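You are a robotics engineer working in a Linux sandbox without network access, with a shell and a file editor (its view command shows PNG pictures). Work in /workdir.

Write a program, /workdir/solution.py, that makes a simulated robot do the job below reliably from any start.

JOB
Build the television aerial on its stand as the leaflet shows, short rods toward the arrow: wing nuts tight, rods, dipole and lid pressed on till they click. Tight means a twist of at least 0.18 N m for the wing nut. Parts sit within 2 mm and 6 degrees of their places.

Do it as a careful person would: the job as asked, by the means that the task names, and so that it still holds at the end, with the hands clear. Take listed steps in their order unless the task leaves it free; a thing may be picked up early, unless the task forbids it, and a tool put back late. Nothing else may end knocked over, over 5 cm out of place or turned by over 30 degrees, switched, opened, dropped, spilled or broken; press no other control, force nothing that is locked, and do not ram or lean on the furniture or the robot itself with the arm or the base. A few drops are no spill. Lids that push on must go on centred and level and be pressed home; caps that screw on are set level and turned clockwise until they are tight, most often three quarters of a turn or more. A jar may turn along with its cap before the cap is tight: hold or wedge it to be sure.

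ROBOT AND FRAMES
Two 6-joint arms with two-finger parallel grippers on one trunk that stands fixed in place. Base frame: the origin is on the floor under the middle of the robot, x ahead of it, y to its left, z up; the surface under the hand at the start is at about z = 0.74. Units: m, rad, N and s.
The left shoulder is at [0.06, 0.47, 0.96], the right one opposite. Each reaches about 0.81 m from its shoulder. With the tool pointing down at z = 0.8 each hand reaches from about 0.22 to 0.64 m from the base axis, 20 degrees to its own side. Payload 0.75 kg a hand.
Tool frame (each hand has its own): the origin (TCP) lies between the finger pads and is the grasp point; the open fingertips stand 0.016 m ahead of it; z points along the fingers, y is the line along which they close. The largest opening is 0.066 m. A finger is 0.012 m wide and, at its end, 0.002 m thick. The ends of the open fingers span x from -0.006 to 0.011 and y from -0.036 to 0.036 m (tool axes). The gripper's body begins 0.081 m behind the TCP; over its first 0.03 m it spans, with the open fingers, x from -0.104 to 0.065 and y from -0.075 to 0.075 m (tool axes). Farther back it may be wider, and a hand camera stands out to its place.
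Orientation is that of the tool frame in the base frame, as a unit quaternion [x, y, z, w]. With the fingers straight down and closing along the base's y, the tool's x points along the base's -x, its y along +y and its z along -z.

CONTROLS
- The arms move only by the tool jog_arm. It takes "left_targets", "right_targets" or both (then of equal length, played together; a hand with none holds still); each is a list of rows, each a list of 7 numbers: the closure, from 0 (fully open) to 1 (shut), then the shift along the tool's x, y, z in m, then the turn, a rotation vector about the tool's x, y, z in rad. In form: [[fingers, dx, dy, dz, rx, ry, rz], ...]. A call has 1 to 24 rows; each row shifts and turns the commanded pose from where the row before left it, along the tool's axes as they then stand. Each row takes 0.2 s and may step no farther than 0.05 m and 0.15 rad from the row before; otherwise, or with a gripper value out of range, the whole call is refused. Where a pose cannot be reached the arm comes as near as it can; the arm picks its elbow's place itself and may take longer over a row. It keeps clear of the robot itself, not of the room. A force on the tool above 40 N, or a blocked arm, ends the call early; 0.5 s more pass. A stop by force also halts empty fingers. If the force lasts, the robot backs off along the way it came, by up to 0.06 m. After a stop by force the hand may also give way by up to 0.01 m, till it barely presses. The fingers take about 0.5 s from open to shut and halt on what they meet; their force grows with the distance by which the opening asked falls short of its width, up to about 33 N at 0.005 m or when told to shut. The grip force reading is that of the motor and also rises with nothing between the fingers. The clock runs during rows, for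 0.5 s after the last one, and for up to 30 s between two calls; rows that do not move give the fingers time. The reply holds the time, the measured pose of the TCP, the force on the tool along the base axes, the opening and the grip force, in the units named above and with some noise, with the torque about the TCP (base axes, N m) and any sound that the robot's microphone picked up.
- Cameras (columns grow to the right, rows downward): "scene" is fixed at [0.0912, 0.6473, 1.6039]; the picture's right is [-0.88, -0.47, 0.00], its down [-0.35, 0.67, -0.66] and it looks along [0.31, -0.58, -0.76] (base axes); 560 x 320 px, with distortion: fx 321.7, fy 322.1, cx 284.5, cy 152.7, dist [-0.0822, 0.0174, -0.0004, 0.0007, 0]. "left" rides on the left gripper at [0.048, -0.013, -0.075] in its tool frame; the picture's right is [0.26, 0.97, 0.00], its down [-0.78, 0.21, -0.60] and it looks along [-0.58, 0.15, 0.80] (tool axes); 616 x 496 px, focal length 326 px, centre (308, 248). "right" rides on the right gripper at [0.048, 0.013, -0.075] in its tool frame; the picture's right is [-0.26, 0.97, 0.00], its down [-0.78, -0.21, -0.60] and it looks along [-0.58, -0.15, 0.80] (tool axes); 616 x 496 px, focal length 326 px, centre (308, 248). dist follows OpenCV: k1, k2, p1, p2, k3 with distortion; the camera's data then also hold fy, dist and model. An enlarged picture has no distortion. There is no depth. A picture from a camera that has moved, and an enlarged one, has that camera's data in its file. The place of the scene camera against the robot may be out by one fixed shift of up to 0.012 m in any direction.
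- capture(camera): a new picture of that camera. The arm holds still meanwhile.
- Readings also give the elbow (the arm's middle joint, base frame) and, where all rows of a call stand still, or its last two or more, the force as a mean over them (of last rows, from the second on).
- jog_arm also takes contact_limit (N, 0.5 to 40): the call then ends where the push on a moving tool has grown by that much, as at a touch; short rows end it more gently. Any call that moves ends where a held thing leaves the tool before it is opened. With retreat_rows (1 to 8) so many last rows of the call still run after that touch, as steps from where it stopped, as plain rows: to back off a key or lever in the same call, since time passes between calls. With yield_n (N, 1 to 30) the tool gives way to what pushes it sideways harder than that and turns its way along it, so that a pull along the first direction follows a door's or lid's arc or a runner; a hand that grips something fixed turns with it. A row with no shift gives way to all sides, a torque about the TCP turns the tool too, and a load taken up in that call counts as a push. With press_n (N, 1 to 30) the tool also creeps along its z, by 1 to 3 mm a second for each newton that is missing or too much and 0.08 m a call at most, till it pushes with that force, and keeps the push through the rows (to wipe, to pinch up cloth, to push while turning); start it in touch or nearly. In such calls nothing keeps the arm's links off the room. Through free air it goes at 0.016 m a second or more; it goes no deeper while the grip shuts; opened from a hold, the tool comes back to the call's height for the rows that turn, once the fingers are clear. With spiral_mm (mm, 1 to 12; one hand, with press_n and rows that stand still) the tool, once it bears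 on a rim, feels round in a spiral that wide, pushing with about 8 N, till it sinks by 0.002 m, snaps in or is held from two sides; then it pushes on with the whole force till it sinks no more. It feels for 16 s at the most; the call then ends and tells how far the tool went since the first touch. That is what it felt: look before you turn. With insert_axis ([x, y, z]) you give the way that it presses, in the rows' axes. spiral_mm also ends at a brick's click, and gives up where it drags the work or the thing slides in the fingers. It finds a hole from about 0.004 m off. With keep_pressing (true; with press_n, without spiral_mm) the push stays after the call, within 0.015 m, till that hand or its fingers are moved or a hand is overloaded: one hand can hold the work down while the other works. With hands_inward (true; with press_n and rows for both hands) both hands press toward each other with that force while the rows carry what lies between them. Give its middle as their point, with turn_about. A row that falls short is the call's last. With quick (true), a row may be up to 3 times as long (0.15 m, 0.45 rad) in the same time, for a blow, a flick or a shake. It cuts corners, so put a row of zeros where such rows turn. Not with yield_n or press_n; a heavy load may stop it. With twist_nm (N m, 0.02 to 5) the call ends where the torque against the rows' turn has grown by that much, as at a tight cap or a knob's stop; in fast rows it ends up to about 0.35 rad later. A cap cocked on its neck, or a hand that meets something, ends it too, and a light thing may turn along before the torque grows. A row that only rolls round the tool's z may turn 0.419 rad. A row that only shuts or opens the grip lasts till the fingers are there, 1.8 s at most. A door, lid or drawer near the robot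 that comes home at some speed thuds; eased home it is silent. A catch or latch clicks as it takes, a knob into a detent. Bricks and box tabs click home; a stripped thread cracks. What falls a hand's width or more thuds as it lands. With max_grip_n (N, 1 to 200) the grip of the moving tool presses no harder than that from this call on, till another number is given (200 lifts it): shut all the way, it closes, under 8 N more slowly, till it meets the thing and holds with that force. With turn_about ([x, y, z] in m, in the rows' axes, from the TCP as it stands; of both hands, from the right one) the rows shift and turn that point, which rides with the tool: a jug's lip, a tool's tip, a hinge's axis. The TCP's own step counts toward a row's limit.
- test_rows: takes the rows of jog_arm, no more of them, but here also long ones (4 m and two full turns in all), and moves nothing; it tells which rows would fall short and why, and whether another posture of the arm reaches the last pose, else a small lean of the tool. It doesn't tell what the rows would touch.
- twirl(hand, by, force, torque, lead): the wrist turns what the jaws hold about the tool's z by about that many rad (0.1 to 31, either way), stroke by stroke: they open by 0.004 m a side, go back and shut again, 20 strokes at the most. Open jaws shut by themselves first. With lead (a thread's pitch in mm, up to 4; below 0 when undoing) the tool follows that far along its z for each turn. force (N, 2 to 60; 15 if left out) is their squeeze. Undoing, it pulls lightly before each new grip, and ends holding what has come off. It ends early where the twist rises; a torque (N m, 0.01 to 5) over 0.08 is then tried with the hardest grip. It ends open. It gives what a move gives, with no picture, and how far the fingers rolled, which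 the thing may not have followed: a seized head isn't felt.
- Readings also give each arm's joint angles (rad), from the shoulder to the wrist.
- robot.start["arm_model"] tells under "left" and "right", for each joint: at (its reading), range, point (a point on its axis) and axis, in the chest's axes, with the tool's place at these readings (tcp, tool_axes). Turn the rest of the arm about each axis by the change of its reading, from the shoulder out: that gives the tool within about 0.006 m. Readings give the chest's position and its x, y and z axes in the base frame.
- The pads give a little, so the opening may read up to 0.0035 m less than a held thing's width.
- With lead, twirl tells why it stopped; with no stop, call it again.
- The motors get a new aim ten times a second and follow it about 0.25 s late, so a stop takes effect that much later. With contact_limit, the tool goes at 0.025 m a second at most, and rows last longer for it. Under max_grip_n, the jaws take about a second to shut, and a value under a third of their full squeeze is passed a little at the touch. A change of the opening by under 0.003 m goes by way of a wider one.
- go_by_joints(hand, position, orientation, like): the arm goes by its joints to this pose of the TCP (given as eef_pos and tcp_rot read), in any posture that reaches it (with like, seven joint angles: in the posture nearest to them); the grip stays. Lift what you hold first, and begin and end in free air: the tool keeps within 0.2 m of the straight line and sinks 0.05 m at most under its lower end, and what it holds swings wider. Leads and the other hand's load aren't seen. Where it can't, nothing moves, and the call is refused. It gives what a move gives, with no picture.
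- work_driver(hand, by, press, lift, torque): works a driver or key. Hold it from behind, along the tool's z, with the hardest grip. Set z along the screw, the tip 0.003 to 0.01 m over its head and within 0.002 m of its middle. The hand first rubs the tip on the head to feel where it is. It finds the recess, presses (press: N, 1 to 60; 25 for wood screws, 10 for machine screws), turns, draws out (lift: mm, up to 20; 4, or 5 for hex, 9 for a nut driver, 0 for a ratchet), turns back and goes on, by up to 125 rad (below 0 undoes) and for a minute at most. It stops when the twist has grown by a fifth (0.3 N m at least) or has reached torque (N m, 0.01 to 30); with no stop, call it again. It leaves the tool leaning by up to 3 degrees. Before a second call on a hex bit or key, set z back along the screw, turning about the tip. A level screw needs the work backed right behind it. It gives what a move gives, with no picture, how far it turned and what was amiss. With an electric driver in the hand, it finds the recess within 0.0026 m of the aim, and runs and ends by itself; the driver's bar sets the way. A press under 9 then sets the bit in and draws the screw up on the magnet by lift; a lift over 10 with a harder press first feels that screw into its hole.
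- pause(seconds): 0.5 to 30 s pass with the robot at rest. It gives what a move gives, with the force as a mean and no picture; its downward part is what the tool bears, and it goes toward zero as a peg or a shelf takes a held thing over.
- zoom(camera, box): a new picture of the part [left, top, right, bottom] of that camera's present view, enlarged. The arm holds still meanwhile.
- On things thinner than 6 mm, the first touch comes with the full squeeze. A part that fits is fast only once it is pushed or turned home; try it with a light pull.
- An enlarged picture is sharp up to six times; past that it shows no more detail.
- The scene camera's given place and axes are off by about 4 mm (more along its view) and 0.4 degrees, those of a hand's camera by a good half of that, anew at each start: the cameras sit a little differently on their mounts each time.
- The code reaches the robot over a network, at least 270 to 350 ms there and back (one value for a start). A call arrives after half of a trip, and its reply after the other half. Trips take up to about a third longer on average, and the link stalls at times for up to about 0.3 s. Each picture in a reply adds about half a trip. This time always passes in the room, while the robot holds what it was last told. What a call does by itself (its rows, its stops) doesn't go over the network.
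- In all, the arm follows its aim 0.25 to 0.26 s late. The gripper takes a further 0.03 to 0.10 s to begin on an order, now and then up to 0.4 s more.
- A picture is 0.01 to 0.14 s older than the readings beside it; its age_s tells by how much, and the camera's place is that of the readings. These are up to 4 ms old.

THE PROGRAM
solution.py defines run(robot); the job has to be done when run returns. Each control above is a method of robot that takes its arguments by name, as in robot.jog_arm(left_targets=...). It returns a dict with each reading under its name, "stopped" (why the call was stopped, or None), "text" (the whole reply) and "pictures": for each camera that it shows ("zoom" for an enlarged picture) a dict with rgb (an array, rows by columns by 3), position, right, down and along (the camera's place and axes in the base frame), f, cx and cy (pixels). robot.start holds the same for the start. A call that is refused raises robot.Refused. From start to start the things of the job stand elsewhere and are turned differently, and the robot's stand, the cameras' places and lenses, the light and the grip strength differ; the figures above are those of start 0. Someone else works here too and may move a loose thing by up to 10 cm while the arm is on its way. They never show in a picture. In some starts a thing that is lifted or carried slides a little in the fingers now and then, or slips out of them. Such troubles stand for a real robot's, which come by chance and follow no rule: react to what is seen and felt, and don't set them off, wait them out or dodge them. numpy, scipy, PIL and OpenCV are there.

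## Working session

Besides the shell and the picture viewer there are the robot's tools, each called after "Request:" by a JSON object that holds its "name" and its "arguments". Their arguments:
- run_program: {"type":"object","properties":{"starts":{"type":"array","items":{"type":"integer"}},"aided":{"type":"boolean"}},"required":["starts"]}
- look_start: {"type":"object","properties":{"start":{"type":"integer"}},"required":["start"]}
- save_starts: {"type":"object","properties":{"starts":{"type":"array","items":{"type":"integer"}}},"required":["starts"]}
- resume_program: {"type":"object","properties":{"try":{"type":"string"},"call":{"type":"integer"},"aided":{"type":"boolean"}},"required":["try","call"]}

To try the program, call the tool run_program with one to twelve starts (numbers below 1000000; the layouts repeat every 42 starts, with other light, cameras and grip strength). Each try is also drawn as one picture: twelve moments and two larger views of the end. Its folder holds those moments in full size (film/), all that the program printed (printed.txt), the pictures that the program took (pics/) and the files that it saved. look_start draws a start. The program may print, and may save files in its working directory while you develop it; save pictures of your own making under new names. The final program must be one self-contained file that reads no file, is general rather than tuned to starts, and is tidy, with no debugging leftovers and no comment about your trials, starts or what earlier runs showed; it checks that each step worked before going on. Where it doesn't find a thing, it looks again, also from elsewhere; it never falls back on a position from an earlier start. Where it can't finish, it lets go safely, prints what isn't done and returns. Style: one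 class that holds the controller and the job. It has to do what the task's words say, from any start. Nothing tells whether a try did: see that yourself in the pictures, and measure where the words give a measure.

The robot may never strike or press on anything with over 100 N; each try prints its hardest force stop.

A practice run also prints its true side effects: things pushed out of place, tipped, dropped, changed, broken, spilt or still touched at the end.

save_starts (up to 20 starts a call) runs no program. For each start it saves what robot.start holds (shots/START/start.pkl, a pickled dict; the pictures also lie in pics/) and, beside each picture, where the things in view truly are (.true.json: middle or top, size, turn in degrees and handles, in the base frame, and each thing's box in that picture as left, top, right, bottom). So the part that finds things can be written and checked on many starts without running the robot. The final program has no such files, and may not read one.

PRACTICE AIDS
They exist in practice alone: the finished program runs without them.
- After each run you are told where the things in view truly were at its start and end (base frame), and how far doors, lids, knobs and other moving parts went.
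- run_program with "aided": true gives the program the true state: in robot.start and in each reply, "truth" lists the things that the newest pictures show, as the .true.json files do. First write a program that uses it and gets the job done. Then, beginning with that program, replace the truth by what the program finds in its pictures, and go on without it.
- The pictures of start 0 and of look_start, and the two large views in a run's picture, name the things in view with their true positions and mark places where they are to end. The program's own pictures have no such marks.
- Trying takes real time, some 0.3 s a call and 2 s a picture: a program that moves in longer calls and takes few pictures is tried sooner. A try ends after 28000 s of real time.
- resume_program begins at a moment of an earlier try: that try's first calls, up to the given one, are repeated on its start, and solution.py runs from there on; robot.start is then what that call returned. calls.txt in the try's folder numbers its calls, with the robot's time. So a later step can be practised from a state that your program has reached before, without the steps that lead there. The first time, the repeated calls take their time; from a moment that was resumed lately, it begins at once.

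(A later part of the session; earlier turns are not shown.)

```bash
cd /workdir && cat src/e_spot.py src/g_plan.py
```

```text
# ---------------------------------------------------------------- telling the parts in a picture
def rest_poses(kind):
    """The ways in which a part can lie on a level surface (z = 0), upright first."""
    poses = [grounded(kind, np.eye(3))]
    for R in {'stand': (), 'boom': (), 'dipole': (ry(1.5), rx(3.1))}.get(kind, (rx(1.5), rx(-1.5), ry(1.5), ry(-1.5), ry(0.8), ry(-0.8), rx(3.1))):
        T = resting(kind, R)
        twins = [T[2, :3]] + [T[2, :3] * [-1, -1, 1]] * (kind != 'bracket')
        if T[2] @ np.append(np.array(MIDDLES[kind]) * MM, 1) < 0.042 and all(U[2, :3] @ up < 0.98 for U in poses for up in twins):
            poses.append(T)
    return poses


def mark(colour, size, count=1, point=None):
    """How a part catches the eye: by a patch of that colour and size (mm), at its middle or at a point."""
    return Rec(colour=colour, size=size * MM, count=count, point=point)


MARKS = {'stand': mark('white', 30, point=(122, 0, 8.5)), 'dipole': mark('white', 45), 'lid': mark('orange', 45), 'clamp': mark('brass', 30),
         'boom': mark('long', 15), 'balun': mark('green', 30), **{colour: mark(colour, 17, 2) for colour in ('red', 'yellow', 'green')},
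         'bracket': mark('black', 35), 'reflector': mark('black', 17, 3), 'nut': mark('busy', 18, 3)}
FAMILIES = [('lid',), ('dipole', 'stand'), ('red',), ('yellow', 'clamp'), ('green', 'balun'), ('reflector', 'bracket'), ('boom',), ('nut',)]
SURVEY = ((0.4, 0.05), (0.57, 0.1), (0.38, 0.28), (0.58, 0.32), (0.4, 0.52), (0.6, 0.52))
TELLING = {**SHAPES, 'boom': assemble(boom_shape(0.05))}
BOOM_TWINS = [frame(rz(a), (x * MM, 0, 0)) for x, a in ((55, 0), (-55, 0), (0, np.pi), (26, np.pi), (55, np.pi), (-55, np.pi))]
LABEL, LABEL_SIZE = np.array([-0.161, 0.405]), np.array([0.036, 0.09])
RESTS = {kind: rest_poses(kind) for kind in MARKS}
LEANING_NUT = [grounded('nut', R) for R in (ry(0.4), ry(0.73), rx(0.5))]
HUES = {'red': (-20, 11), 'orange': (11, 33), 'yellow': (31, 68), 'green': (80, 165), 'blue': (192, 232)}


@cached(18)
def colour_map(view, colour):
    """From 0 to 1, how far each pixel is of a colour, or busy with corners."""
    hue, saturation, value = cv2.split(cv2.cvtColor(view.rgb.astype(np.float32) / 255, cv2.COLOR_RGB2HSV))
    if colour == 'busy':
        level = np.sqrt(np.maximum(cv2.cornerMinEigenVal(cv2.GaussianBlur(value, (0, 0), 0.7), 7), 0)) / 0.05
    elif colour == 'silver':
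        level = cv2.dilate(np.minimum((value - 0.35) / 0.15, (0.4 - saturation) / 0.1), np.ones((3, 3), np.uint8))
    elif colour == 'brass':
        level = np.maximum(colour_map(view, 'yellow'), (view.rgb[..., 0] - 175.0) / 30)
    elif colour == 'white':
        level = np.minimum((value - 0.45) / 0.35, (0.4 - saturation) / 0.15)
    elif colour == 'black':
        level = np.minimum((0.66 - value) / 0.18, np.where(np.abs(hue - 212) < 25, (0.3 - saturation) / 0.1, (0.16 - saturation * value) / 0.06))
    else:
        low, high = HUES[colour]
        level = np.minimum((saturation - 0.2) / 0.15, (value - 0.1) / 0.1) * ((hue - low) % 360 < high - low)
    return level.clip(0, 1).astype(np.float32)


def silhouette(view, bodies, grow=2):
    """Which pixels some shapes cover."""
    mask = np.zeros(view.rgb.shape[:2], np.uint8)
    for shape, C in bodies:
        for solid in shape.solids:
            corners = move(C, solid.corners)
            if corners[:, 2].max() > 0.01:
                corners[:, 2] = np.maximum(corners[:, 2], 0.01)
                cv2.fillConvexPoly(mask, cv2.convexHull(np.rint(project(view, corners)).astype(np.int32)), 1)
    return cv2.dilate(mask, np.ones((2 * grow + 1,) * 2, np.uint8)) > 0


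def on_plane(view, camera, uv, height):
    """Where the rays through pixels meet a level plane."""
    rays = np.c_[(np.reshape(uv, (-1, 2)) - view.c) / view.f, np.ones(np.size(uv) // 2)] @ camera[:3, :3].T
    return camera[:3, 3] + rays * (height - camera[2, 3]) / np.minimum(rays[:, 2:], -0.05)


def mat_view(view, C):
    """A view that shows only the mat, which lies about at C, in white; or None."""
    blue = (colour_map(view, 'blue') > 0.5) & ~silhouette(view, view.fingers)
    rows, columns = np.nonzero(cv2.morphologyEx(blue.astype(np.uint8), cv2.MORPH_OPEN, np.ones((3, 3), np.uint8)))
    uv = np.c_[columns, rows]
    uv = uv[(np.abs(on_plane(view, inv(C), uv, 0)[:, :2]) < MAT_SIZE / 2 + 0.05).all(1)]
    if len(uv) < 3000:
        return None
    image = cv2.fillConvexPoly(np.zeros(view.rgb.shape, np.uint8), cv2.convexHull(uv.astype(np.int32)), (255, 255, 255))
    return Rec(**{**vars(view), 'rgb': image})


def within_reach(points):
    return (points[:, 0] > 0.2) & (np.min([np.linalg.norm(points[:, :2] - SHOULDER[hand][:2], axis=1) for hand in HANDS], 0) < 0.8)


def patches(view, camera, kind, free):
    """The clearest patches like a part's mark in the free area of a picture: strength, place in the picture and on the table."""
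    mark = MARKS[kind]
    if mark.colour == 'long':
        lines = cv2.createLineSegmentDetector().detect(cv2.cvtColor(view.rgb, cv2.COLOR_RGB2GRAY))[0]
        lines = np.zeros((0, 2, 2)) if lines is None else lines.reshape(-1, 2, 2).clip(0, view.size - 1)
        found = [(norm(b - a) / 300, (a + b) / 2) for a, b in lines if free[tuple(((a + b) / 2).astype(int)[::-1])]]
    else:
        sigma, level = 0.3 * mark.size * view.f / (camera[2, 3] - MAT), colour_map(view, mark.colour)
        around = cv2.blur(level * np.maximum(free, np.float32(0.3)), (int(8 * sigma) | 1,) * 2)
        found = peaks(cv2.GaussianBlur(level * free, (0, 0), sigma) - around, 60)
    spots = [Rec(value=value, view=view, uv=uv, place=on_plane(view, camera, uv, MAT + 0.015)[0]) for value, uv in found if value > 0.15]
    return [spot for k, spot in enumerate(spots)
            if within_reach(spot.place[None])[0] and all(norm(spot.place - other.place) > 0.015 for other in spots[:k])]


def bearings(view, camera, uv, radius, free):
    """The three directions on the table in which most edges run around a pixel."""
    (x0, y0), (x1, y1) = np.maximum(uv - radius, 0).astype(int), (uv + radius + 1).astype(int)
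    gx, gy = [g[y0:y1, x0:x1].sum(2) * free[y0:y1, x0:x1] for g in slopes(view, 1.5)]
    sizes = np.hypot(gx, gy)
    votes = np.bincount((np.arctan2(gx, -gy) / DEG % 180).astype(int).ravel() % 180, (sizes / (sizes + 30)).ravel() ** 2, 180)
    votes = np.convolve(np.tile(votes, 3), [1, 2, 3, 4, 3, 2, 1], 'same')[170:370].astype(np.float32)
    angles = [(k - 9.5) * DEG for _, (k, _) in peaks(cv2.dilate(votes[None], np.ones((1, 1))), 12) if 10 <= k < 190][:3]
    ways = [np.diff(on_plane(view, camera, [uv, uv + [np.cos(a), np.sin(a)]], MAT), axis=0)[0] for a in angles]
    return [math.atan2(y, x) for x, y, _ in ways]


def guesses(spot, camera, kind, free):
    """The poses worth trying for a part at a spot."""
    mark, view = MARKS[kind], spot.view
    yaws = bearings(view, camera, spot.uv, (0.012 if kind == 'boom' else 0.055) * view.f / (camera[2, 3] - MAT), free)
    yaws = np.arange(6) * np.pi / 12 if kind == 'nut' else yaws[:1 if kind == 'boom' else 3]
    poses = []
    for rest in RESTS[kind] + LEANING_NUT * (kind == 'nut' and view.close):
        point = move(rest, np.array(mark.point or MIDDLES[kind]) * MM)
        place = on_plane(view, camera, spot.uv, MAT + point[2])[0]
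        quarters = (0, 2) if kind == 'boom' else (0, 1) if tilt(rest) < 0.1 and kind not in ('stand', 'bracket') else range(4)
        poses += [frame(rz(yaw + k * np.pi / 2), place) @ shift(x) @ shift(*-point) @ rest
                  for yaw in yaws for k in quarters for x in (np.arange(-0.28, 0.29, 0.025) if kind == 'boom' else (0,))]
    return poses


def likeness(view, kind, C):
    """From 0 to 1, how well the colours of a picture agree with a part at C."""
    colour, solids = MARKS[kind].colour, SHAPES[kind].solids
    area = lambda chosen, grow=0: silhouette(view, [(Rec(solids=chosen), C)], grow) & view.free
    body, tubes = (solids[:-2], solids[-2:]) if kind in ROD_LENGTHS else (solids, [])
    inside, around = area(body), area(body, 8) & ~area(body, 3)
    if inside.sum() < 10 or around.sum() < 10:
        return 0.5
    if colour in ('white', 'long', 'busy'):
        agreement = [2 - 2.2 * sum(colour_map(view, hue)[inside].mean() for hue in HUES)]
    else:
        contrast = colour_map(view, colour)[inside].mean() - colour_map(view, 'yellow' if colour == 'brass' else colour)[around].mean()
        agreement = [(3 if kind == 'balun' else 2.2) * contrast, 12 * colour_map(view, 'yellow' if colour == 'brass' else colour)[inside].mean()]
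    agreement += [2.5 * colour_map(view, 'silver')[mask].mean() - 0.3 for mask in (area([tube]) for tube in tubes) if mask.sum() > 30]
    return float(np.clip(min(agreement), 0, 1))


def rod_rolls(view, camera, kind, T, blockers):
    """The four ways in which the clip of a rod at T can be turned about its tube, each with how well a close view bears it out."""
    axle, shape, free, options = shift(z=0.016), SHAPES[kind], ~silhouette(view, blockers), []
    cover = adjoint(inv(axle)) @ np.diag(spread(1.5, 1.5, 1.5, 2, 3, 1) ** 2) @ adjoint(inv(axle)).T
    for roll in np.arange(4) * np.pi / 2 - wrap(math.atan2(-T[2, 0], T[2, 2]), np.pi / 2):
        C = inv(camera) @ T @ axle @ frame(ry(roll)) @ inv(axle)
        found = fit(view, shape, C, C, cover, 7, blockers)
        if found:
            clip, pixel = silhouette(view, [(Rec(solids=shape.solids[:-2]), found.C)], 0) & free, norm((found.C @ axle)[:3, 3]) / view.f / MM
            colour = (colour_map(view, MARKS[kind].colour)[clip] - 0.5).sum() * pixel ** 2
            options.append(Rec(T=camera @ found.C, value=found.length * pixel * (found.score - 0.15) + colour))
    return options


def lying_doubt(kind, T, sideways):
    """The covariance of a part that lies about at T, give or take some mm sideways. A small foot may lean on the mat's edge."""
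    A, leaning = adjoint(frame(T[:3, :3])), 9 if kind in SMALL or kind in ROD_LENGTHS else 3
    return A @ np.diag(spread(sideways, sideways, 5, leaning, leaning, 5) ** 2) @ A.T


def matches(view, camera, kind, poses, blockers):
    """The poses (base frame) of the best upright and the best other fit of a part near any of the given ones."""
    eye, shape, ranked = inv(camera), TELLING[kind], []
    point, shrink = np.array(MARKS[kind].point or MIDDLES[kind]) * MM, 2 if kind in ('nut', 'boom') else 3
    cells = int(np.ceil((0.008 + 0.35 * MARKS[kind].size) * view.f / (camera[2, 3] - MAT) / shrink))
    for T in poses:
        for value, cell in peaks(slide(view, shape, eye @ T, cells, shrink), 1):
            middle = move(T, point)
            moved = on_plane(view, camera, project(view, move(eye, middle)) + (cell - cells) * shrink, middle[2])[0] - middle
            ranked.append((value, shift(*moved) @ T))
    ranked = [T for _, T in sorted(ranked, key=lambda item: -item[0])]
    best = []
    for starts in ([T for T in ranked if tilt(T) < 0.1], [T for T in ranked if tilt(T) >= 0.1]):
        fits = []
        for T in starts[:4]:
            found = fit(view, shape, eye @ T, eye @ T, lying_doubt(kind, T, 8), 7, overlapping(view, shape, eye @ T, blockers))
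            if found and found.score > 0.2:
                fits.append((found.score * likeness(view, kind, found.C) - 0.004 * found.odd, camera @ found.C))
        best += sorted(fits, key=lambda item: -item[0])[:1]
    return [T for value, T in best if value > max(0.18, 0.85 * best[0][0])]

    # ---- planning
    def layout(self):
        """Each part's kind and pose."""
        return {name: (node.kind, self.pose(name)) for name, node in self.nodes.items() if node.kind}

    def loose(self, kind):
        """The parts of a kind whose place is known and that are yet to be mounted."""
        return [name for name, node in self.nodes.items() if node.kind == kind and name not in self.mounted]

    def obstacles(self, layout, without=None):
        """Points on the robot, the wall and the parts of a layout, without one of them and what is mounted on that."""
        wall = move(self.pose('mat'), WALL) + [0, 1.5 * self.doubt('mat')[1], 0]
        gone = [name for name, node in self.nodes.items() if without and without in (name, node.parent)]
        return np.vstack([ROBOT, wall] + [move(T, CLOUDS[kind]) for name, (kind, T) in layout.items() if name not in gone])

    def foresee(self, index, name):
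        """The obstacles as they will be when a step's turn has come for a part, and the pose of what it goes on."""
        layout, used = self.layout(), {name, *self.mounted}
        del layout[name]
        for k in range(len(self.mounted), index):
            step = self.steps[k]
            other = step.kind if step.kind in SINGLE else k
            if other != name:
                layout[other] = (step.kind, layout[step.on][1] @ step.seats[0])
        return self.obstacles(layout), layout[self.steps[index].on][1]

    def seatings(self, step, fixture, points):
        """The hands and grips with which a step can be done, the best first."""
        options = [Rec(hand=hand, grip=grip, cost=1.5 * seat_option(hand, grip.G, grip.width, step, fixture, points)[0])
                   for hand in HANDS for grip in GRIPS[step.kind] if grip.fits]
        return sorted([o for o in options if o.cost < np.inf], key=lambda o: o.cost + o.grip.cost)

    def free_spots(self, points, depth):
        """Places on the mat within depth of its middle line, each with its distance to the nearest thing that stands or hangs there."""
        spots = move(self.pose('mat'), np.array([(x, y, 0) for x in np.arange(-depth, depth + 0.01, 0.025) for y in np.arange(-0.4, 0.41, 0.025)]))
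        clear = cKDTree(points[:, :2]).query(spots[:, :2])[0]
        return spots[clear > 0.022], clear[clear > 0.022]

    def on_mat(self, kind, T):
        """Whether a part at T has its foot on the mat and keeps off the leaflet behind it."""
        corners = move(inv(self.pose('mat')) @ T, SHAPES[kind].corners)
        foot = corners[corners[:, 2] < corners[:, 2].min() + 0.002]
        return (np.abs(foot[:, :2]) < MAT_SIZE / 2 - 0.015).all() and np.abs(corners[:, 0]).max() < MAT_SIZE[0] / 2 + 0.01

    def staging(self, kind, hand, G, width, now, then, seatings):
        """Where and how to set a held part down, the more upright the better."""
        stages = (self.stage_for(kind, hand, G, width, way, now, then, seatings) for way in righting(kind, G, width)[:3])
        return next(filter(None, stages), None)

    def stage_for(self, kind, hand, G, width, setting, now, then, seatings):
        """Where to set a held part down so that it is easy to take up again, if possible straight for its step.

        now and then are the obstacles at the two times."""
        held, lands = setting.held, setting.lands
        spots, clear = self.free_spots(np.vstack([now, then]), 0.1 if tilt(inv(held) @ lands) > 0.05 else 0.15)
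        stretch = {h: (np.maximum(np.linalg.norm(spots[:, :2] - SHOULDER[h][:2], axis=1) - 0.5, 0) / 0.06) ** 2 for h in HANDS}
        handy = [grip for grip in sorted(GRIPS[kind], key=lambda grip: lean(lands @ grip.G)) if lean(lands @ grip.G) < 53 * DEG]
        righters = [Rec(hand=h, grip=grip, cost=2.0) for grip in handy if lean(grip.G) < 48.5 * DEG for h in HANDS]
        anyhow = [Rec(hand=hand, grip=grip, cost=5.0 if tilt(lands) < 0.1 else 15.0) for grip in handy[:16]]
        for takers in filter(None, ((seatings if tilt(lands) < 0.1 else righters)[:12], anyhow)):
            rank = stretch[hand] + np.min([stretch[s.hand] for s in takers[:6]], 0) + np.maximum(0.06 - clear, 0) / 0.02
            found = []
            for k in np.argsort(rank)[:70]:
                near = [around(p, spots[k], 0.32) for p in (now, then)]
                stages = [frame(rz(a), spots[k]) for a in heading(self.pose('mat')) + np.arange(12) * 30 * DEG]
                stages = [S for S in stages if self.on_mat(kind, S @ lands)]
                rough = [effort(hand, S @ held @ G) + min(s.cost + effort(s.hand, S @ lands @ s.grip.G) for s in takers) for S in stages]
                for cost, S in sorted(zip(rough, stages), key=lambda item: item[0])[:5]:
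                    room = min(distance(SHAPES[kind], move(inv(S @ lands), p)) for p in near) if cost < np.inf else 0
                    cost = posture_cost(hand, S @ held @ G, width + 0.008, near[0]) if room > 0.012 else np.inf
                    way = direct_way(kind, S @ lands, near[1], takers) if cost < np.inf else None
                    if way:
                        found.append(Rec(cost=setting.cost + cost + way.cost + (0.03 - room) / 0.01 + 0.3 * rank[k], T=S @ held, lands=S @ lands))
                        break
                if len(found) == 4:
                    break
            if found:
                return min(found, key=lambda o: o.cost)
        return None

    def staged_way(self, kind, T, now, then, seatings):
        """The best pick of a part at T for setting it down at a better place."""
        picks, found = list(transfer_picks(kind, T, now)), []
        picks = picks or list(transfer_picks(kind, T, now, bold=True))
        righted = lambda option: min((way.cost for way in righting(kind, option.G, option.grip.width)), default=np.inf)
        for option in sorted(sorted(picks, key=lambda o: o.cost)[:40], key=lambda o: o.cost + righted(o))[:6]:
            stage = self.staging(kind, option.hand, option.G, option.grip.width, now, then, seatings)
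            if stage:
                found.append(Rec(**{**vars(option), 'cost': option.cost + stage.cost + 3, 'stage': stage}))
            if len(found) == 2:
                break
        return min(found, key=lambda o: o.cost, default=None)

    def best_way(self, step):
        """The part to take next for a step, and how: straight to its seat, or to a better place first."""
        layout, names = self.layout(), self.loose(step.kind)
        seat = (layout[step.on][1] @ step.seats[0])[:3, 3]
        names = [name for name in names if norm(layout[name][1][:3, 3] - seat) < 0.02] or names
        points = {name: self.obstacles(layout, name) for name in names}
        seatings = self.seatings(step, layout[step.on][1], points[names[0]] if len(names) == 1 else self.obstacles(layout))
        ways = {name: direct_way(step.kind, layout[name][1], points[name], seatings) for name in names}
        for name in sorted(names, key=lambda n: tilt(layout[n][1])):
            if min(way.cost if way else np.inf for way in ways.values()) > seatings[0].cost + 7 + 3 * self.transfers:
                staged = self.staged_way(step.kind, layout[name][1], points[name], points[name], seatings)
                ways[name] = min(filter(None, (ways[name], staged)), key=lambda way: way.cost, default=None)
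        return min(((name, way) for name, way in ways.items() if way), key=lambda item: item[1].cost, default=(names[0], None))

    def clearing(self, name, taken):
        """How to move a part aside now, if it is hard to reach once the part that is to be taken has been mounted,
        and will be harder than now by then or by its own turn."""
        step, layout = self.step(), self.layout()
        kind, T = layout[name]
        after = {**layout, taken: (step.kind, layout[step.on][1] @ step.seats[0])}
        if all(s.kind != kind for s in self.steps[len(self.mounted):]):  # dev
            return None  # dev
        if distance(SHAPES[step.kind], move(inv(after[taken][1]) @ T, CLOUDS[kind]), 0.2) >= 0.2:
            return None
        later = easiest_pick(kind, T, self.obstacles(after, name))
        if later < 3:
            return None
        index = max(k for k, s in enumerate(self.steps) if s.kind == kind)
        now, (then, fixture) = self.obstacles(layout, name), self.foresee(index, name)
        if easiest_pick(kind, T, now) > min(max(later, easiest_pick(kind, T, then)) - 1, 20):
            return None
        return self.staged_way(kind, T, now, then, self.seatings(self.steps[index], fixture, then))
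```

```bash
cd /workdir && cat src/f_core.py
```

```text
# ---------------------------------------------------------------- the controller and the job
JOINT_ERRORS = np.array([[0.014, 0.016, 0.02, 0.028, 0.034, 0.034], [0, 0.0015, 0.003, 0.02, 0.02, 0], [0.003] * 6, [0.003] * 6])
WOBBLE = spread(0.8, 0.8, 0.8, 0.18, 0.18, 0.12)
FIT_NOISE = spread(0.12, 0.12, 0.12, 0.1, 0.1, 0.1)
MAT_NOISE = spread(3, 5, 4, 0.5, 0.5, 0.4)
SAG = np.array([0, 0.025, 0.004, 0, 0.002, 0])
PLAY = np.array([0.0024, 0.019, 0.006, 0.0015, 0.003, 0.0024])
STIFFNESS = np.array([300.0, 530, 300, 100, 130, 30])
SLIDING = spread(1, 1, 0.1, 0.03, 0.03, 0.3)
DETOURS = np.random.default_rng(0).uniform((-0.06, -0.06, 0), (0.06, 0.06, 0.03), (60, 2, 3))
PECKS = np.array([(0, 0), (0, 0), (0, -1), (0, 1), (-1, 0), (1, 0), (-1, -1), (1, 1), (1, -1), (-1, 1)]) * 1.2 * MM
SWEEP = np.array([0, 0, -1, 1, -2, 2, -3, 3, -1, 1]) * 1.2 * MM
HOLD_DOWN, PATIENCE = 5, 10


class AerialBuilder:
    def __init__(self, robot):
        self.robot, self.reply = robot, robot.start
        self.q = {hand: read_joints(robot.start, hand) for hand in HANDS}
        self.aim = {hand: self.q[hand].copy() for hand in HANDS}
        self.play = {hand: np.zeros(6) for hand in HANDS}
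        self.lead = dict.fromkeys(HANDS, (-SAG, np.zeros(6)))
        self.closure, self.grip = dict.fromkeys(HANDS, 0.0), dict.fromkeys(HANDS)
        self.lens = {hand: inv(read_pose(robot.start, hand)) @ camera_pose(robot.start['pictures'][hand]) for hand in HANDS}
        self.nodes, self.P = {}, np.zeros((0, 0))
        self.steps, self.mounted, self.cleared, self.refuted, self.suspects = list(LEAFLET), [], [], [], []
        self.transfers = self.latched = self.clarity = 0
        self.stage = self.placed = self.lost_at = None
        self.mountable = self.shifted = self.clicked = False
        self.add('mat', None, shift(0.48, 0, MAT), spread(50, 80, 0.3, 0.03, 0.03, 0.5))
        for hand in HANDS:
            self.add(hand + ' base', None, frame(None, SHOULDER[hand]), spread(3, 3, 3, 0.35, 0.35, 0.2))
            self.add(hand + ' arm', hand + ' base', None, JOINT_ERRORS.ravel() + 1e-9, hand=hand, errors=np.zeros((4, 6)))
            self.add(hand + ' wrist', hand + ' arm', np.eye(4), spread(1.2, 1.2, 1.2, 0.3, 0.3, 0.5))
            self.add(hand, hand + ' wrist', np.eye(4), WOBBLE)
            self.add(hand + ' camera', hand, self.lens[hand], spread(1.7, 1.7, 3.2, 0.25, 0.25, 0.25))
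            self.find_fingers(hand, make_view(robot.start['pictures'][hand]))

    # ---- the filter: a tree of frames with one covariance
    def add(self, name, parent, T, deviations, **more):
        """Enters a frame, or starts it anew, at T in its parent."""
        size, count = len(self.P), len(deviations)
        at = self.nodes[name].at if name in self.nodes else slice(size, size + count)
        if at.stop > size:
            self.P = np.pad(self.P, (0, count))
        self.P[at], self.P[:, at] = 0, 0
        self.P[at, at] = np.diag(np.square(deviations))
        kept = vars(self.nodes[name]) if name in self.nodes else {'kind': None}
        self.nodes[name] = Rec(**{**kept, 'parent': parent, 'T': T, 'at': at, **more})

    def joint_errors(self, hand, q):
        terms = np.array([np.ones(6), gravity_load(hand, q), np.sin(q), np.cos(q)])
        return (terms * self.nodes[hand + ' arm'].errors).sum(0), terms

    def chain(self, name):
        """A frame's pose in the base frame, and how each entry of the state nudges it."""
        if name is None:
            return np.eye(4), np.zeros((6, len(self.P)))
        node = self.nodes[name]
        T, J = self.chain(node.parent)
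        step, own = node.T, np.eye(6)
        if step is None:
            errors, terms = self.joint_errors(node.hand, self.q[node.hand])
            q = self.q[node.hand] + errors
            step = shift(*-SHOULDER[node.hand]) @ forward(node.hand, q)
            own = np.tile(jacobian(node.hand, q), 4) * terms.ravel()
        J = adjoint(step) @ J
        J[:, node.at] += own
        return T @ step, J

    def pose(self, name):
        node = self.nodes[name]
        if node.T is None:
            return self.chain(name)[0]
        return node.T if node.parent is None else self.pose(node.parent) @ node.T

    def relative(self, name, base):
        (T, J), (B, K) = self.chain(name), self.chain(base)
        D = inv(B) @ T
        return D, J - adjoint(D) @ K

    def doubt(self, name, base=None):
        J = self.relative(name, base)[1]
        return np.sqrt(np.diag(J @ self.P @ J.T))

    def update(self, J, H, pull):
        """Takes in a measurement of the nudge J, given by its information H and information vector."""
        gain = self.P @ J.T @ np.linalg.inv(np.eye(len(H)) + H @ J @ self.P @ J.T)
        change = gain @ pull
        self.P -= gain @ H @ J @ self.P
        self.P = (self.P + self.P.T) / 2
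        for node in self.nodes.values():
            if node.T is None:
                node.errors = node.errors + change[node.at].reshape(4, 6)
            else:
                node.T = nudge(node.T, change[node.at])

    def absorb(self, J, cover, found, noise):
        """Takes in a fit that was made with the prior covariance cover, and may be off by some noise about its middle."""
        A = adjoint(shift(*-found.middle))
        damp = np.linalg.inv(np.eye(6) + found.H @ A @ np.diag(noise ** 2) @ A.T)
        self.update(J, damp @ found.H, damp @ (found.H + np.linalg.inv(cover)) @ found.away)

    def tie(self, name, base, T, deviations):
        """Takes in that a frame lies at T in another, within deviations along T's axes."""
        D, J = self.relative(name, base)
        H = np.diag(1 / np.square(deviations))
        self.update(J, H, H @ offset(D, T))

    def loosen(self, name, deviations):
        at = self.nodes[name].at
        self.P[at, at] += np.diag(np.square(deviations))

    def swivels(self, name, cover):
        """The poses in the tool's frame into which a part may have turned, if it is held."""
        node = self.nodes[name]
        way = adjoint(inv(shift(*-PAD) @ node.T))[4]
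        count = min(int(2.5 * math.sqrt(way @ cover @ way) / (3 * DEG)), 14) * (node.parent in HANDS)
        return [turned(node.T, [0, 3 * DEG * k, 0], PAD) for k in range(-count, count + 1) if k]

    def swivel(self, hand, angle):
        """Takes in that the held part may have turned between the pads by about that angle."""
        node = self.nodes[self.load(hand)]
        way = adjoint(shift(*-PAD) @ node.T)[:, 4] * angle
        self.P[node.at, node.at] += np.outer(way, way)

    def attach(self, name, parent):
        node = self.nodes[name]
        node.T, J = self.relative(name, parent)
        node.parent = parent
        self.P[node.at] = J @ self.P
        self.P[:, node.at] = self.P @ J.T

    def note_joints(self, hand, q):
        """Follows the arm to q; what the model of its errors leaves over fades along the way."""
        node, kept = self.nodes[hand], np.exp(-norm(q - self.q[hand]) / 0.8 - 0.01)
        self.q[hand], node.T = q, nudge(np.eye(4), kept * offset(np.eye(4), node.T))
        self.P[node.at] *= kept
        self.P[:, node.at] *= kept
        self.loosen(hand, WOBBLE * np.sqrt(1 - kept ** 2))

    def joints_for(self, hand, T, margin=0.0):
        """The joint readings at which the tool truly is at T, or None."""
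        tool = self.nodes[hand + ' wrist'].T @ self.nodes[hand].T
        q = inverse(hand, shift(*SHOULDER[hand]) @ inv(self.nodes[hand + ' base'].T) @ T @ inv(tool), -0.12)
        if q is not None:
            q = q - self.joint_errors(hand, q - self.nodes[hand + ' arm'].errors[0])[0]
        return q if q is not None and within_range(q, margin) else None

    # ---- looking
    def width(self, hand):
        return float(self.reply[hand + '_gripper_width'])

    def find_fingers(self, hand, view):
        """Measures the camera's place on the hand by the edges of the fingers."""
        both = assemble([p for s in (-1, 1) for p in finger_shape(s, 500 * self.width(hand))])
        C, J = self.relative(hand, hand + ' camera')
        cover = J @ self.P @ J.T
        found = search(view, both, C, cover)
        if found and found.score > 0.2:
            self.absorb(J, cover, found, FIT_NOISE)

    def picture(self, hand):
        """A new view of the hand's camera."""
        reply = self.robot.capture(camera=hand)
        picture = reply['pictures'][hand]
        self.listen(hand, reply)
        self.note_joints(hand, joints_at(hand, self.q[hand], camera_pose(picture) @ inv(self.lens[hand])))
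        return self.view_of(hand, picture)

    def view_of(self, hand, picture):
        view, eye = make_view(picture), inv(self.nodes[hand + ' camera'].T)
        view.hand, view.camera = hand, hand + ' camera'
        view.q, view.width = self.q[hand].copy(), self.width(hand)  # dev
        view.fingers = [(FINGERS[s], eye @ shift(y=s * self.width(hand) / 2)) for s in (-1, 1)]
        return view

    def blockers(self, view, without=()):
        """The fingers and the parts that may stand in the way of a view."""
        eye = inv(self.pose(view.camera))
        return view.fingers + [(SHAPES[kind], eye @ T) for name, (kind, T) in self.layout().items() if name not in without]

    def match(self, view, name, slack=np.zeros(6), tries=4, riders=()):
        """The best fit in a view of a part, as one body with its riders; or None.

        It is sought where it is known to be, with some more slack for it or for the stand that it is mounted on."""
        (C, J), shape = self.relative(name, view.camera), SHAPES[self.nodes[name].kind]
        if riders:
            bodies = [(SHAPES[self.nodes[other].kind], inv(self.pose(view.camera)) @ self.pose(other)) for other in (name, *riders)]
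            shape = joined([(other, inv(C) @ U) for other, U in bodies[:1] + overlapping(view, shape, C, bodies[1:], 1000)])
        play = J[:, self.nodes[self.carrier(name)].at] * slack
        cover = J @ self.P @ J.T + play @ play.T + np.diag(FIT_NOISE ** 2)
        others = [C @ inv(self.nodes[name].T) @ T for T in self.swivels(name, cover)]
        found = search(view, shape, C, cover, self.blockers(view, (name, *riders)), tries, others)
        self.trace_fit(view, name + '+' * bool(riders), found, found is not None and found.score >= 0.25 and found.odd < 45, slack.any(), shape)  # dev
        if found is None or found.score < 0.25 or found.odd > 45:
            return None
        found.J, found.cover = J, cover
        return found

    def carrier(self, name):
        return 'stand' if name in self.mounted else name

    def locate(self, view, name, slack=None, tries=4, riders=()):
        """Takes in the fit of a part in a view. With slack, a clearly better fit farther away wins. Returns the fit or None."""
        found = self.match(view, name, tries=tries, riders=riders)
        if slack is not None:
            other = self.match(view, name, slack, 8, riders)
            if other and other.score > (0.35 * bool(riders) if not found else (1.12 if found.odd < 12 else 1) * found.score):
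                self.loosen(self.carrier(name), slack)
                found = other
        if found:
            far = max(1.0, norm(move(found.C, found.middle)) / 0.13)
            self.absorb(found.J, found.cover, found, FIT_NOISE * (4 if riders else far))
        return found

    def locate_work(self, view, slack=5 * SLIDING):
        """Takes in the fit of the stand with all that is mounted on it, as it may have been pushed a little."""
        first, *riders = self.mounted + ['stand']
        return self.locate(view, first, slack, riders=riders)

    # ---- moving
    def jog(self, hand, aims, closure=None, **options):
        """Sets the fingers and takes the commanded joints through the given ones. Returns why that was stopped, if it was."""
        if closure is not None:
            self.closure[hand] = float(np.clip(closure, 0, 1))
        stops, last, longest = [], self.aim[hand], spread(140, 140, 140, 24, 24, 24) if options.get('quick') else spread(45, 45, 45, 8, 8, 8)
        for aim in aims:
            step = offset(forward(hand, last), forward(hand, aim)) / longest
            stops += list(np.linspace(last, aim, int(max(norm(step[:3]), norm(step[3:]))) + 2)[1:])
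            last = aim
        for k in range(0, len(stops), 24):
            rows, aim, play, T = [], self.aim[hand], self.play[hand], forward(hand, self.aim[hand])
            for q in stops[k:k + 24]:
                step = offset(T, forward(hand, q)).round(4)
                rows.append([self.closure[hand], *step.tolist()])
                T = nudge(T, step)
                q = joints_at(hand, q, T)
                aim, play = q, np.clip(play + q - aim, -PLAY, PLAY)
            self.note_reply(hand, self.robot.jog_arm(**{hand + '_targets': rows}, **options))
            self.aim[hand], self.play[hand] = aim, play
            stopped = self.check_progress(hand)
            if stopped:
                return stopped
        return None

    def note_reply(self, moved, reply):
        """Takes in the readings after a hand has moved."""
        self.reply = reply
        for hand in HANDS:
            q = read_joints(reply, hand)
            if hand == moved or norm(q - self.q[hand]) > 0.003:
                self.note_joints(hand, q)
        self.listen(moved, reply)

    def check_progress(self, hand):
        """Why a move was stopped, if it was. An arm that lags is given time to catch up."""
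        stopped, lagging = self.reply['stopped'], lambda: np.abs(self.q[hand] - self.aim[hand])[:5].max() > 0.08
        if stopped and 'now the measured one' in stopped:
            self.aim[hand], self.lead[hand] = self.q[hand].copy(), (-SAG, np.zeros(6))
        elif lagging():
            self.note_reply(hand, self.robot.pause(seconds=1))
            if lagging():
                log('   RESYNC', hand, (self.q[hand] - self.aim[hand]).round(3))  # dev
                self.aim[hand], self.lead[hand] = self.q[hand] - SAG, (-SAG, np.zeros(6))
                return stopped or 'the arm has not followed'
        return stopped

    def listen(self, hand, reply):
        """Counts the parts that click on and pop off. A lid holds faster than the dipole under it."""
        for sound in re.findall('snap|click|pop', reply['text'].partition('heard')[2].partition('\n')[0]):
            self.latched = max(self.latched + (-1 if sound == 'pop' else 1), 0)
            self.clicked = sound != 'pop' or (self.clicked and self.step().kind == 'lid')
            if sound == 'pop':
                near = self.neighbours(move(self.pose(hand), PAD), 1.0, ['lid'])
                self.suspects = [other for name in near for other in [name] + ['lid'] * (name == 'dipole')]

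    def step(self):
        return self.steps[min(len(self.mounted), len(self.steps) - 1)]

    def unlatched(self, more=0):
        """How many of the mounted parts, with so many more, lack their click."""
        return sum(step.clicks for step in self.steps[:len(self.mounted) + more]) - self.latched

    def aims_along(self, hand, path, start=None):
        """What to command so that the joints follow a path, from a start or from where they are, in spite of the play
        that friction leaves them."""
        aims, aim, play, last = [], self.aim[hand], self.play[hand], self.q[hand] if start is None else start
        for q in path:
            take_up = (np.sign(q - last) * PLAY - play) * np.minimum(np.abs(q - last) / 0.0015, 1)
            if abs(take_up[1]) > 0.012:
                aims.append(aim + 0.8 * take_up)
            aim, play, last = aim + take_up + q - last, play + take_up, q
            aims.append(aim)
        return aims

    def line(self, hand, goal, pace):
        """Joint readings along the straight line from the tool's true pose to the goal."""
        start = self.pose(hand)
        way = offset(start, goal)
        count = int(np.ceil(max(norm(way[:3]) / pace, norm(way[3:]) / 0.08, 1e-6)))
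        return self.through(hand, [nudge(start, way * (k + 1) / count) for k in range(count)])

    def through(self, hand, poses, slight=0.014):
        """Joint readings for true poses of the tool.

        The shoulder has the most friction: where it would turn only slightly, the other joints stand in for it."""
        path = [self.joints_for(hand, T, -0.04) for T in poses]
        if any(q is None for q in path):
            raise RuntimeError('the place is out of reach')
        if np.abs(np.array(path)[:, 1] - self.q[hand][1]).max() < slight:
            for q in path:
                J = np.diag([1, 1, 1, 0.01, 0.01, 0.01]) @ adjoint(shift(*PAD)) @ jacobian(hand, q)
                q += np.insert(np.linalg.lstsq(np.delete(J, 1, 1), J[:, 1], rcond=None)[0], 1, -1) * (q[1] - self.q[hand][1])
        return path

    def follow(self, hand, path, closure=None, **options):
        """Takes the joints along a path; False if the move was stopped."""
        return not self.jog(hand, self.aims_along(hand, path), closure, **options)

    def glide(self, hand, goal, pace=0.012, closure=None, **options):
        """Moves the tool straight to its goal, pace metres a row."""
        return self.follow(hand, self.line(hand, goal, pace), closure, **options)

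    def set_fingers(self, hand, width):
        self.jog(hand, [self.aim[hand]], 1 - width / OPENING)

    def ease(self, hand, goal, joints):
        """A short move by those joints alone that takes the foot of the load, or the fingertips, to where the goal has them."""
        T, q = self.pose(hand), self.q[hand].copy()
        W = np.diag([1, 1, 1 if 1 in joints else 0.01, 0.01, 0.01, 0.1]) @ adjoint(frame(T[:3, :3].T)) @ adjoint(shift(*self.tip(hand)))
        q[joints] += np.linalg.lstsq((W @ jacobian(hand, q))[:, joints], W @ offset(T, goal), rcond=None)[0]
        return self.follow(hand, [q])

    def tip(self, hand):
        return self.nodes[self.load(hand)].T[:3, 3] if self.load(hand) else PAD

    def settle(self, hand, goal, tolerance=0.0005):
        """Corrects what the last move left over sideways. The wrist does it, for it has the least friction."""
        for _ in range(4):
            self.note_lead(hand)
            error = move(goal, self.tip(hand)) - move(self.pose(hand), self.tip(hand))
            log('   settle', (error * 1e3).round(1), mm(offset(self.pose(hand), goal))[3:])  # dev
            if norm(error[:2]) < tolerance:
                return
            if norm(error[:2]) < 0.004:
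                self.ease(hand, goal, [3, 4, 5])
            else:
                self.glide(hand, lifted(goal, -max(error[2], 0)))

    def bearing(self, hand):
        """The force with which the hand presses down."""
        return self.reply[hand + '_force'][2]

    def pressure(self, hand, force):
        """By how much the motors have to aim beyond the joints to press down with that force, so that the tool does not slide sideways."""
        return jacobian(hand, self.q[hand])[:3].T @ (self.pose(hand)[2, :3] * -force) / STIFFNESS

    def push(self, hand, force):
        self.jog(hand, [self.aim[hand] + self.pressure(hand, force * share) for share in (0.5, 1)])

    def note_lead(self, hand):
        """Notes how far the aim of the motors lies from the joints while the hand touches nothing."""
        self.lead[hand] = self.aim[hand] - self.q[hand] - 0.7 * self.play[hand], 0.3 * self.play[hand]

    def relax(self, hand, force=0):
        """Takes the aim of the motors back to where they only carry the arm, and press down with that force."""
        for _ in range(2):
            aim = self.q[hand] + self.lead[hand][0] + self.pressure(hand, force)
            self.jog(hand, [(self.aim[hand] + aim) / 2, aim])
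            self.play[hand] = self.lead[hand][1]
            state(self, hand, '   relaxed')  # dev
            if abs(self.bearing(hand) - force) < 6:
                return
```

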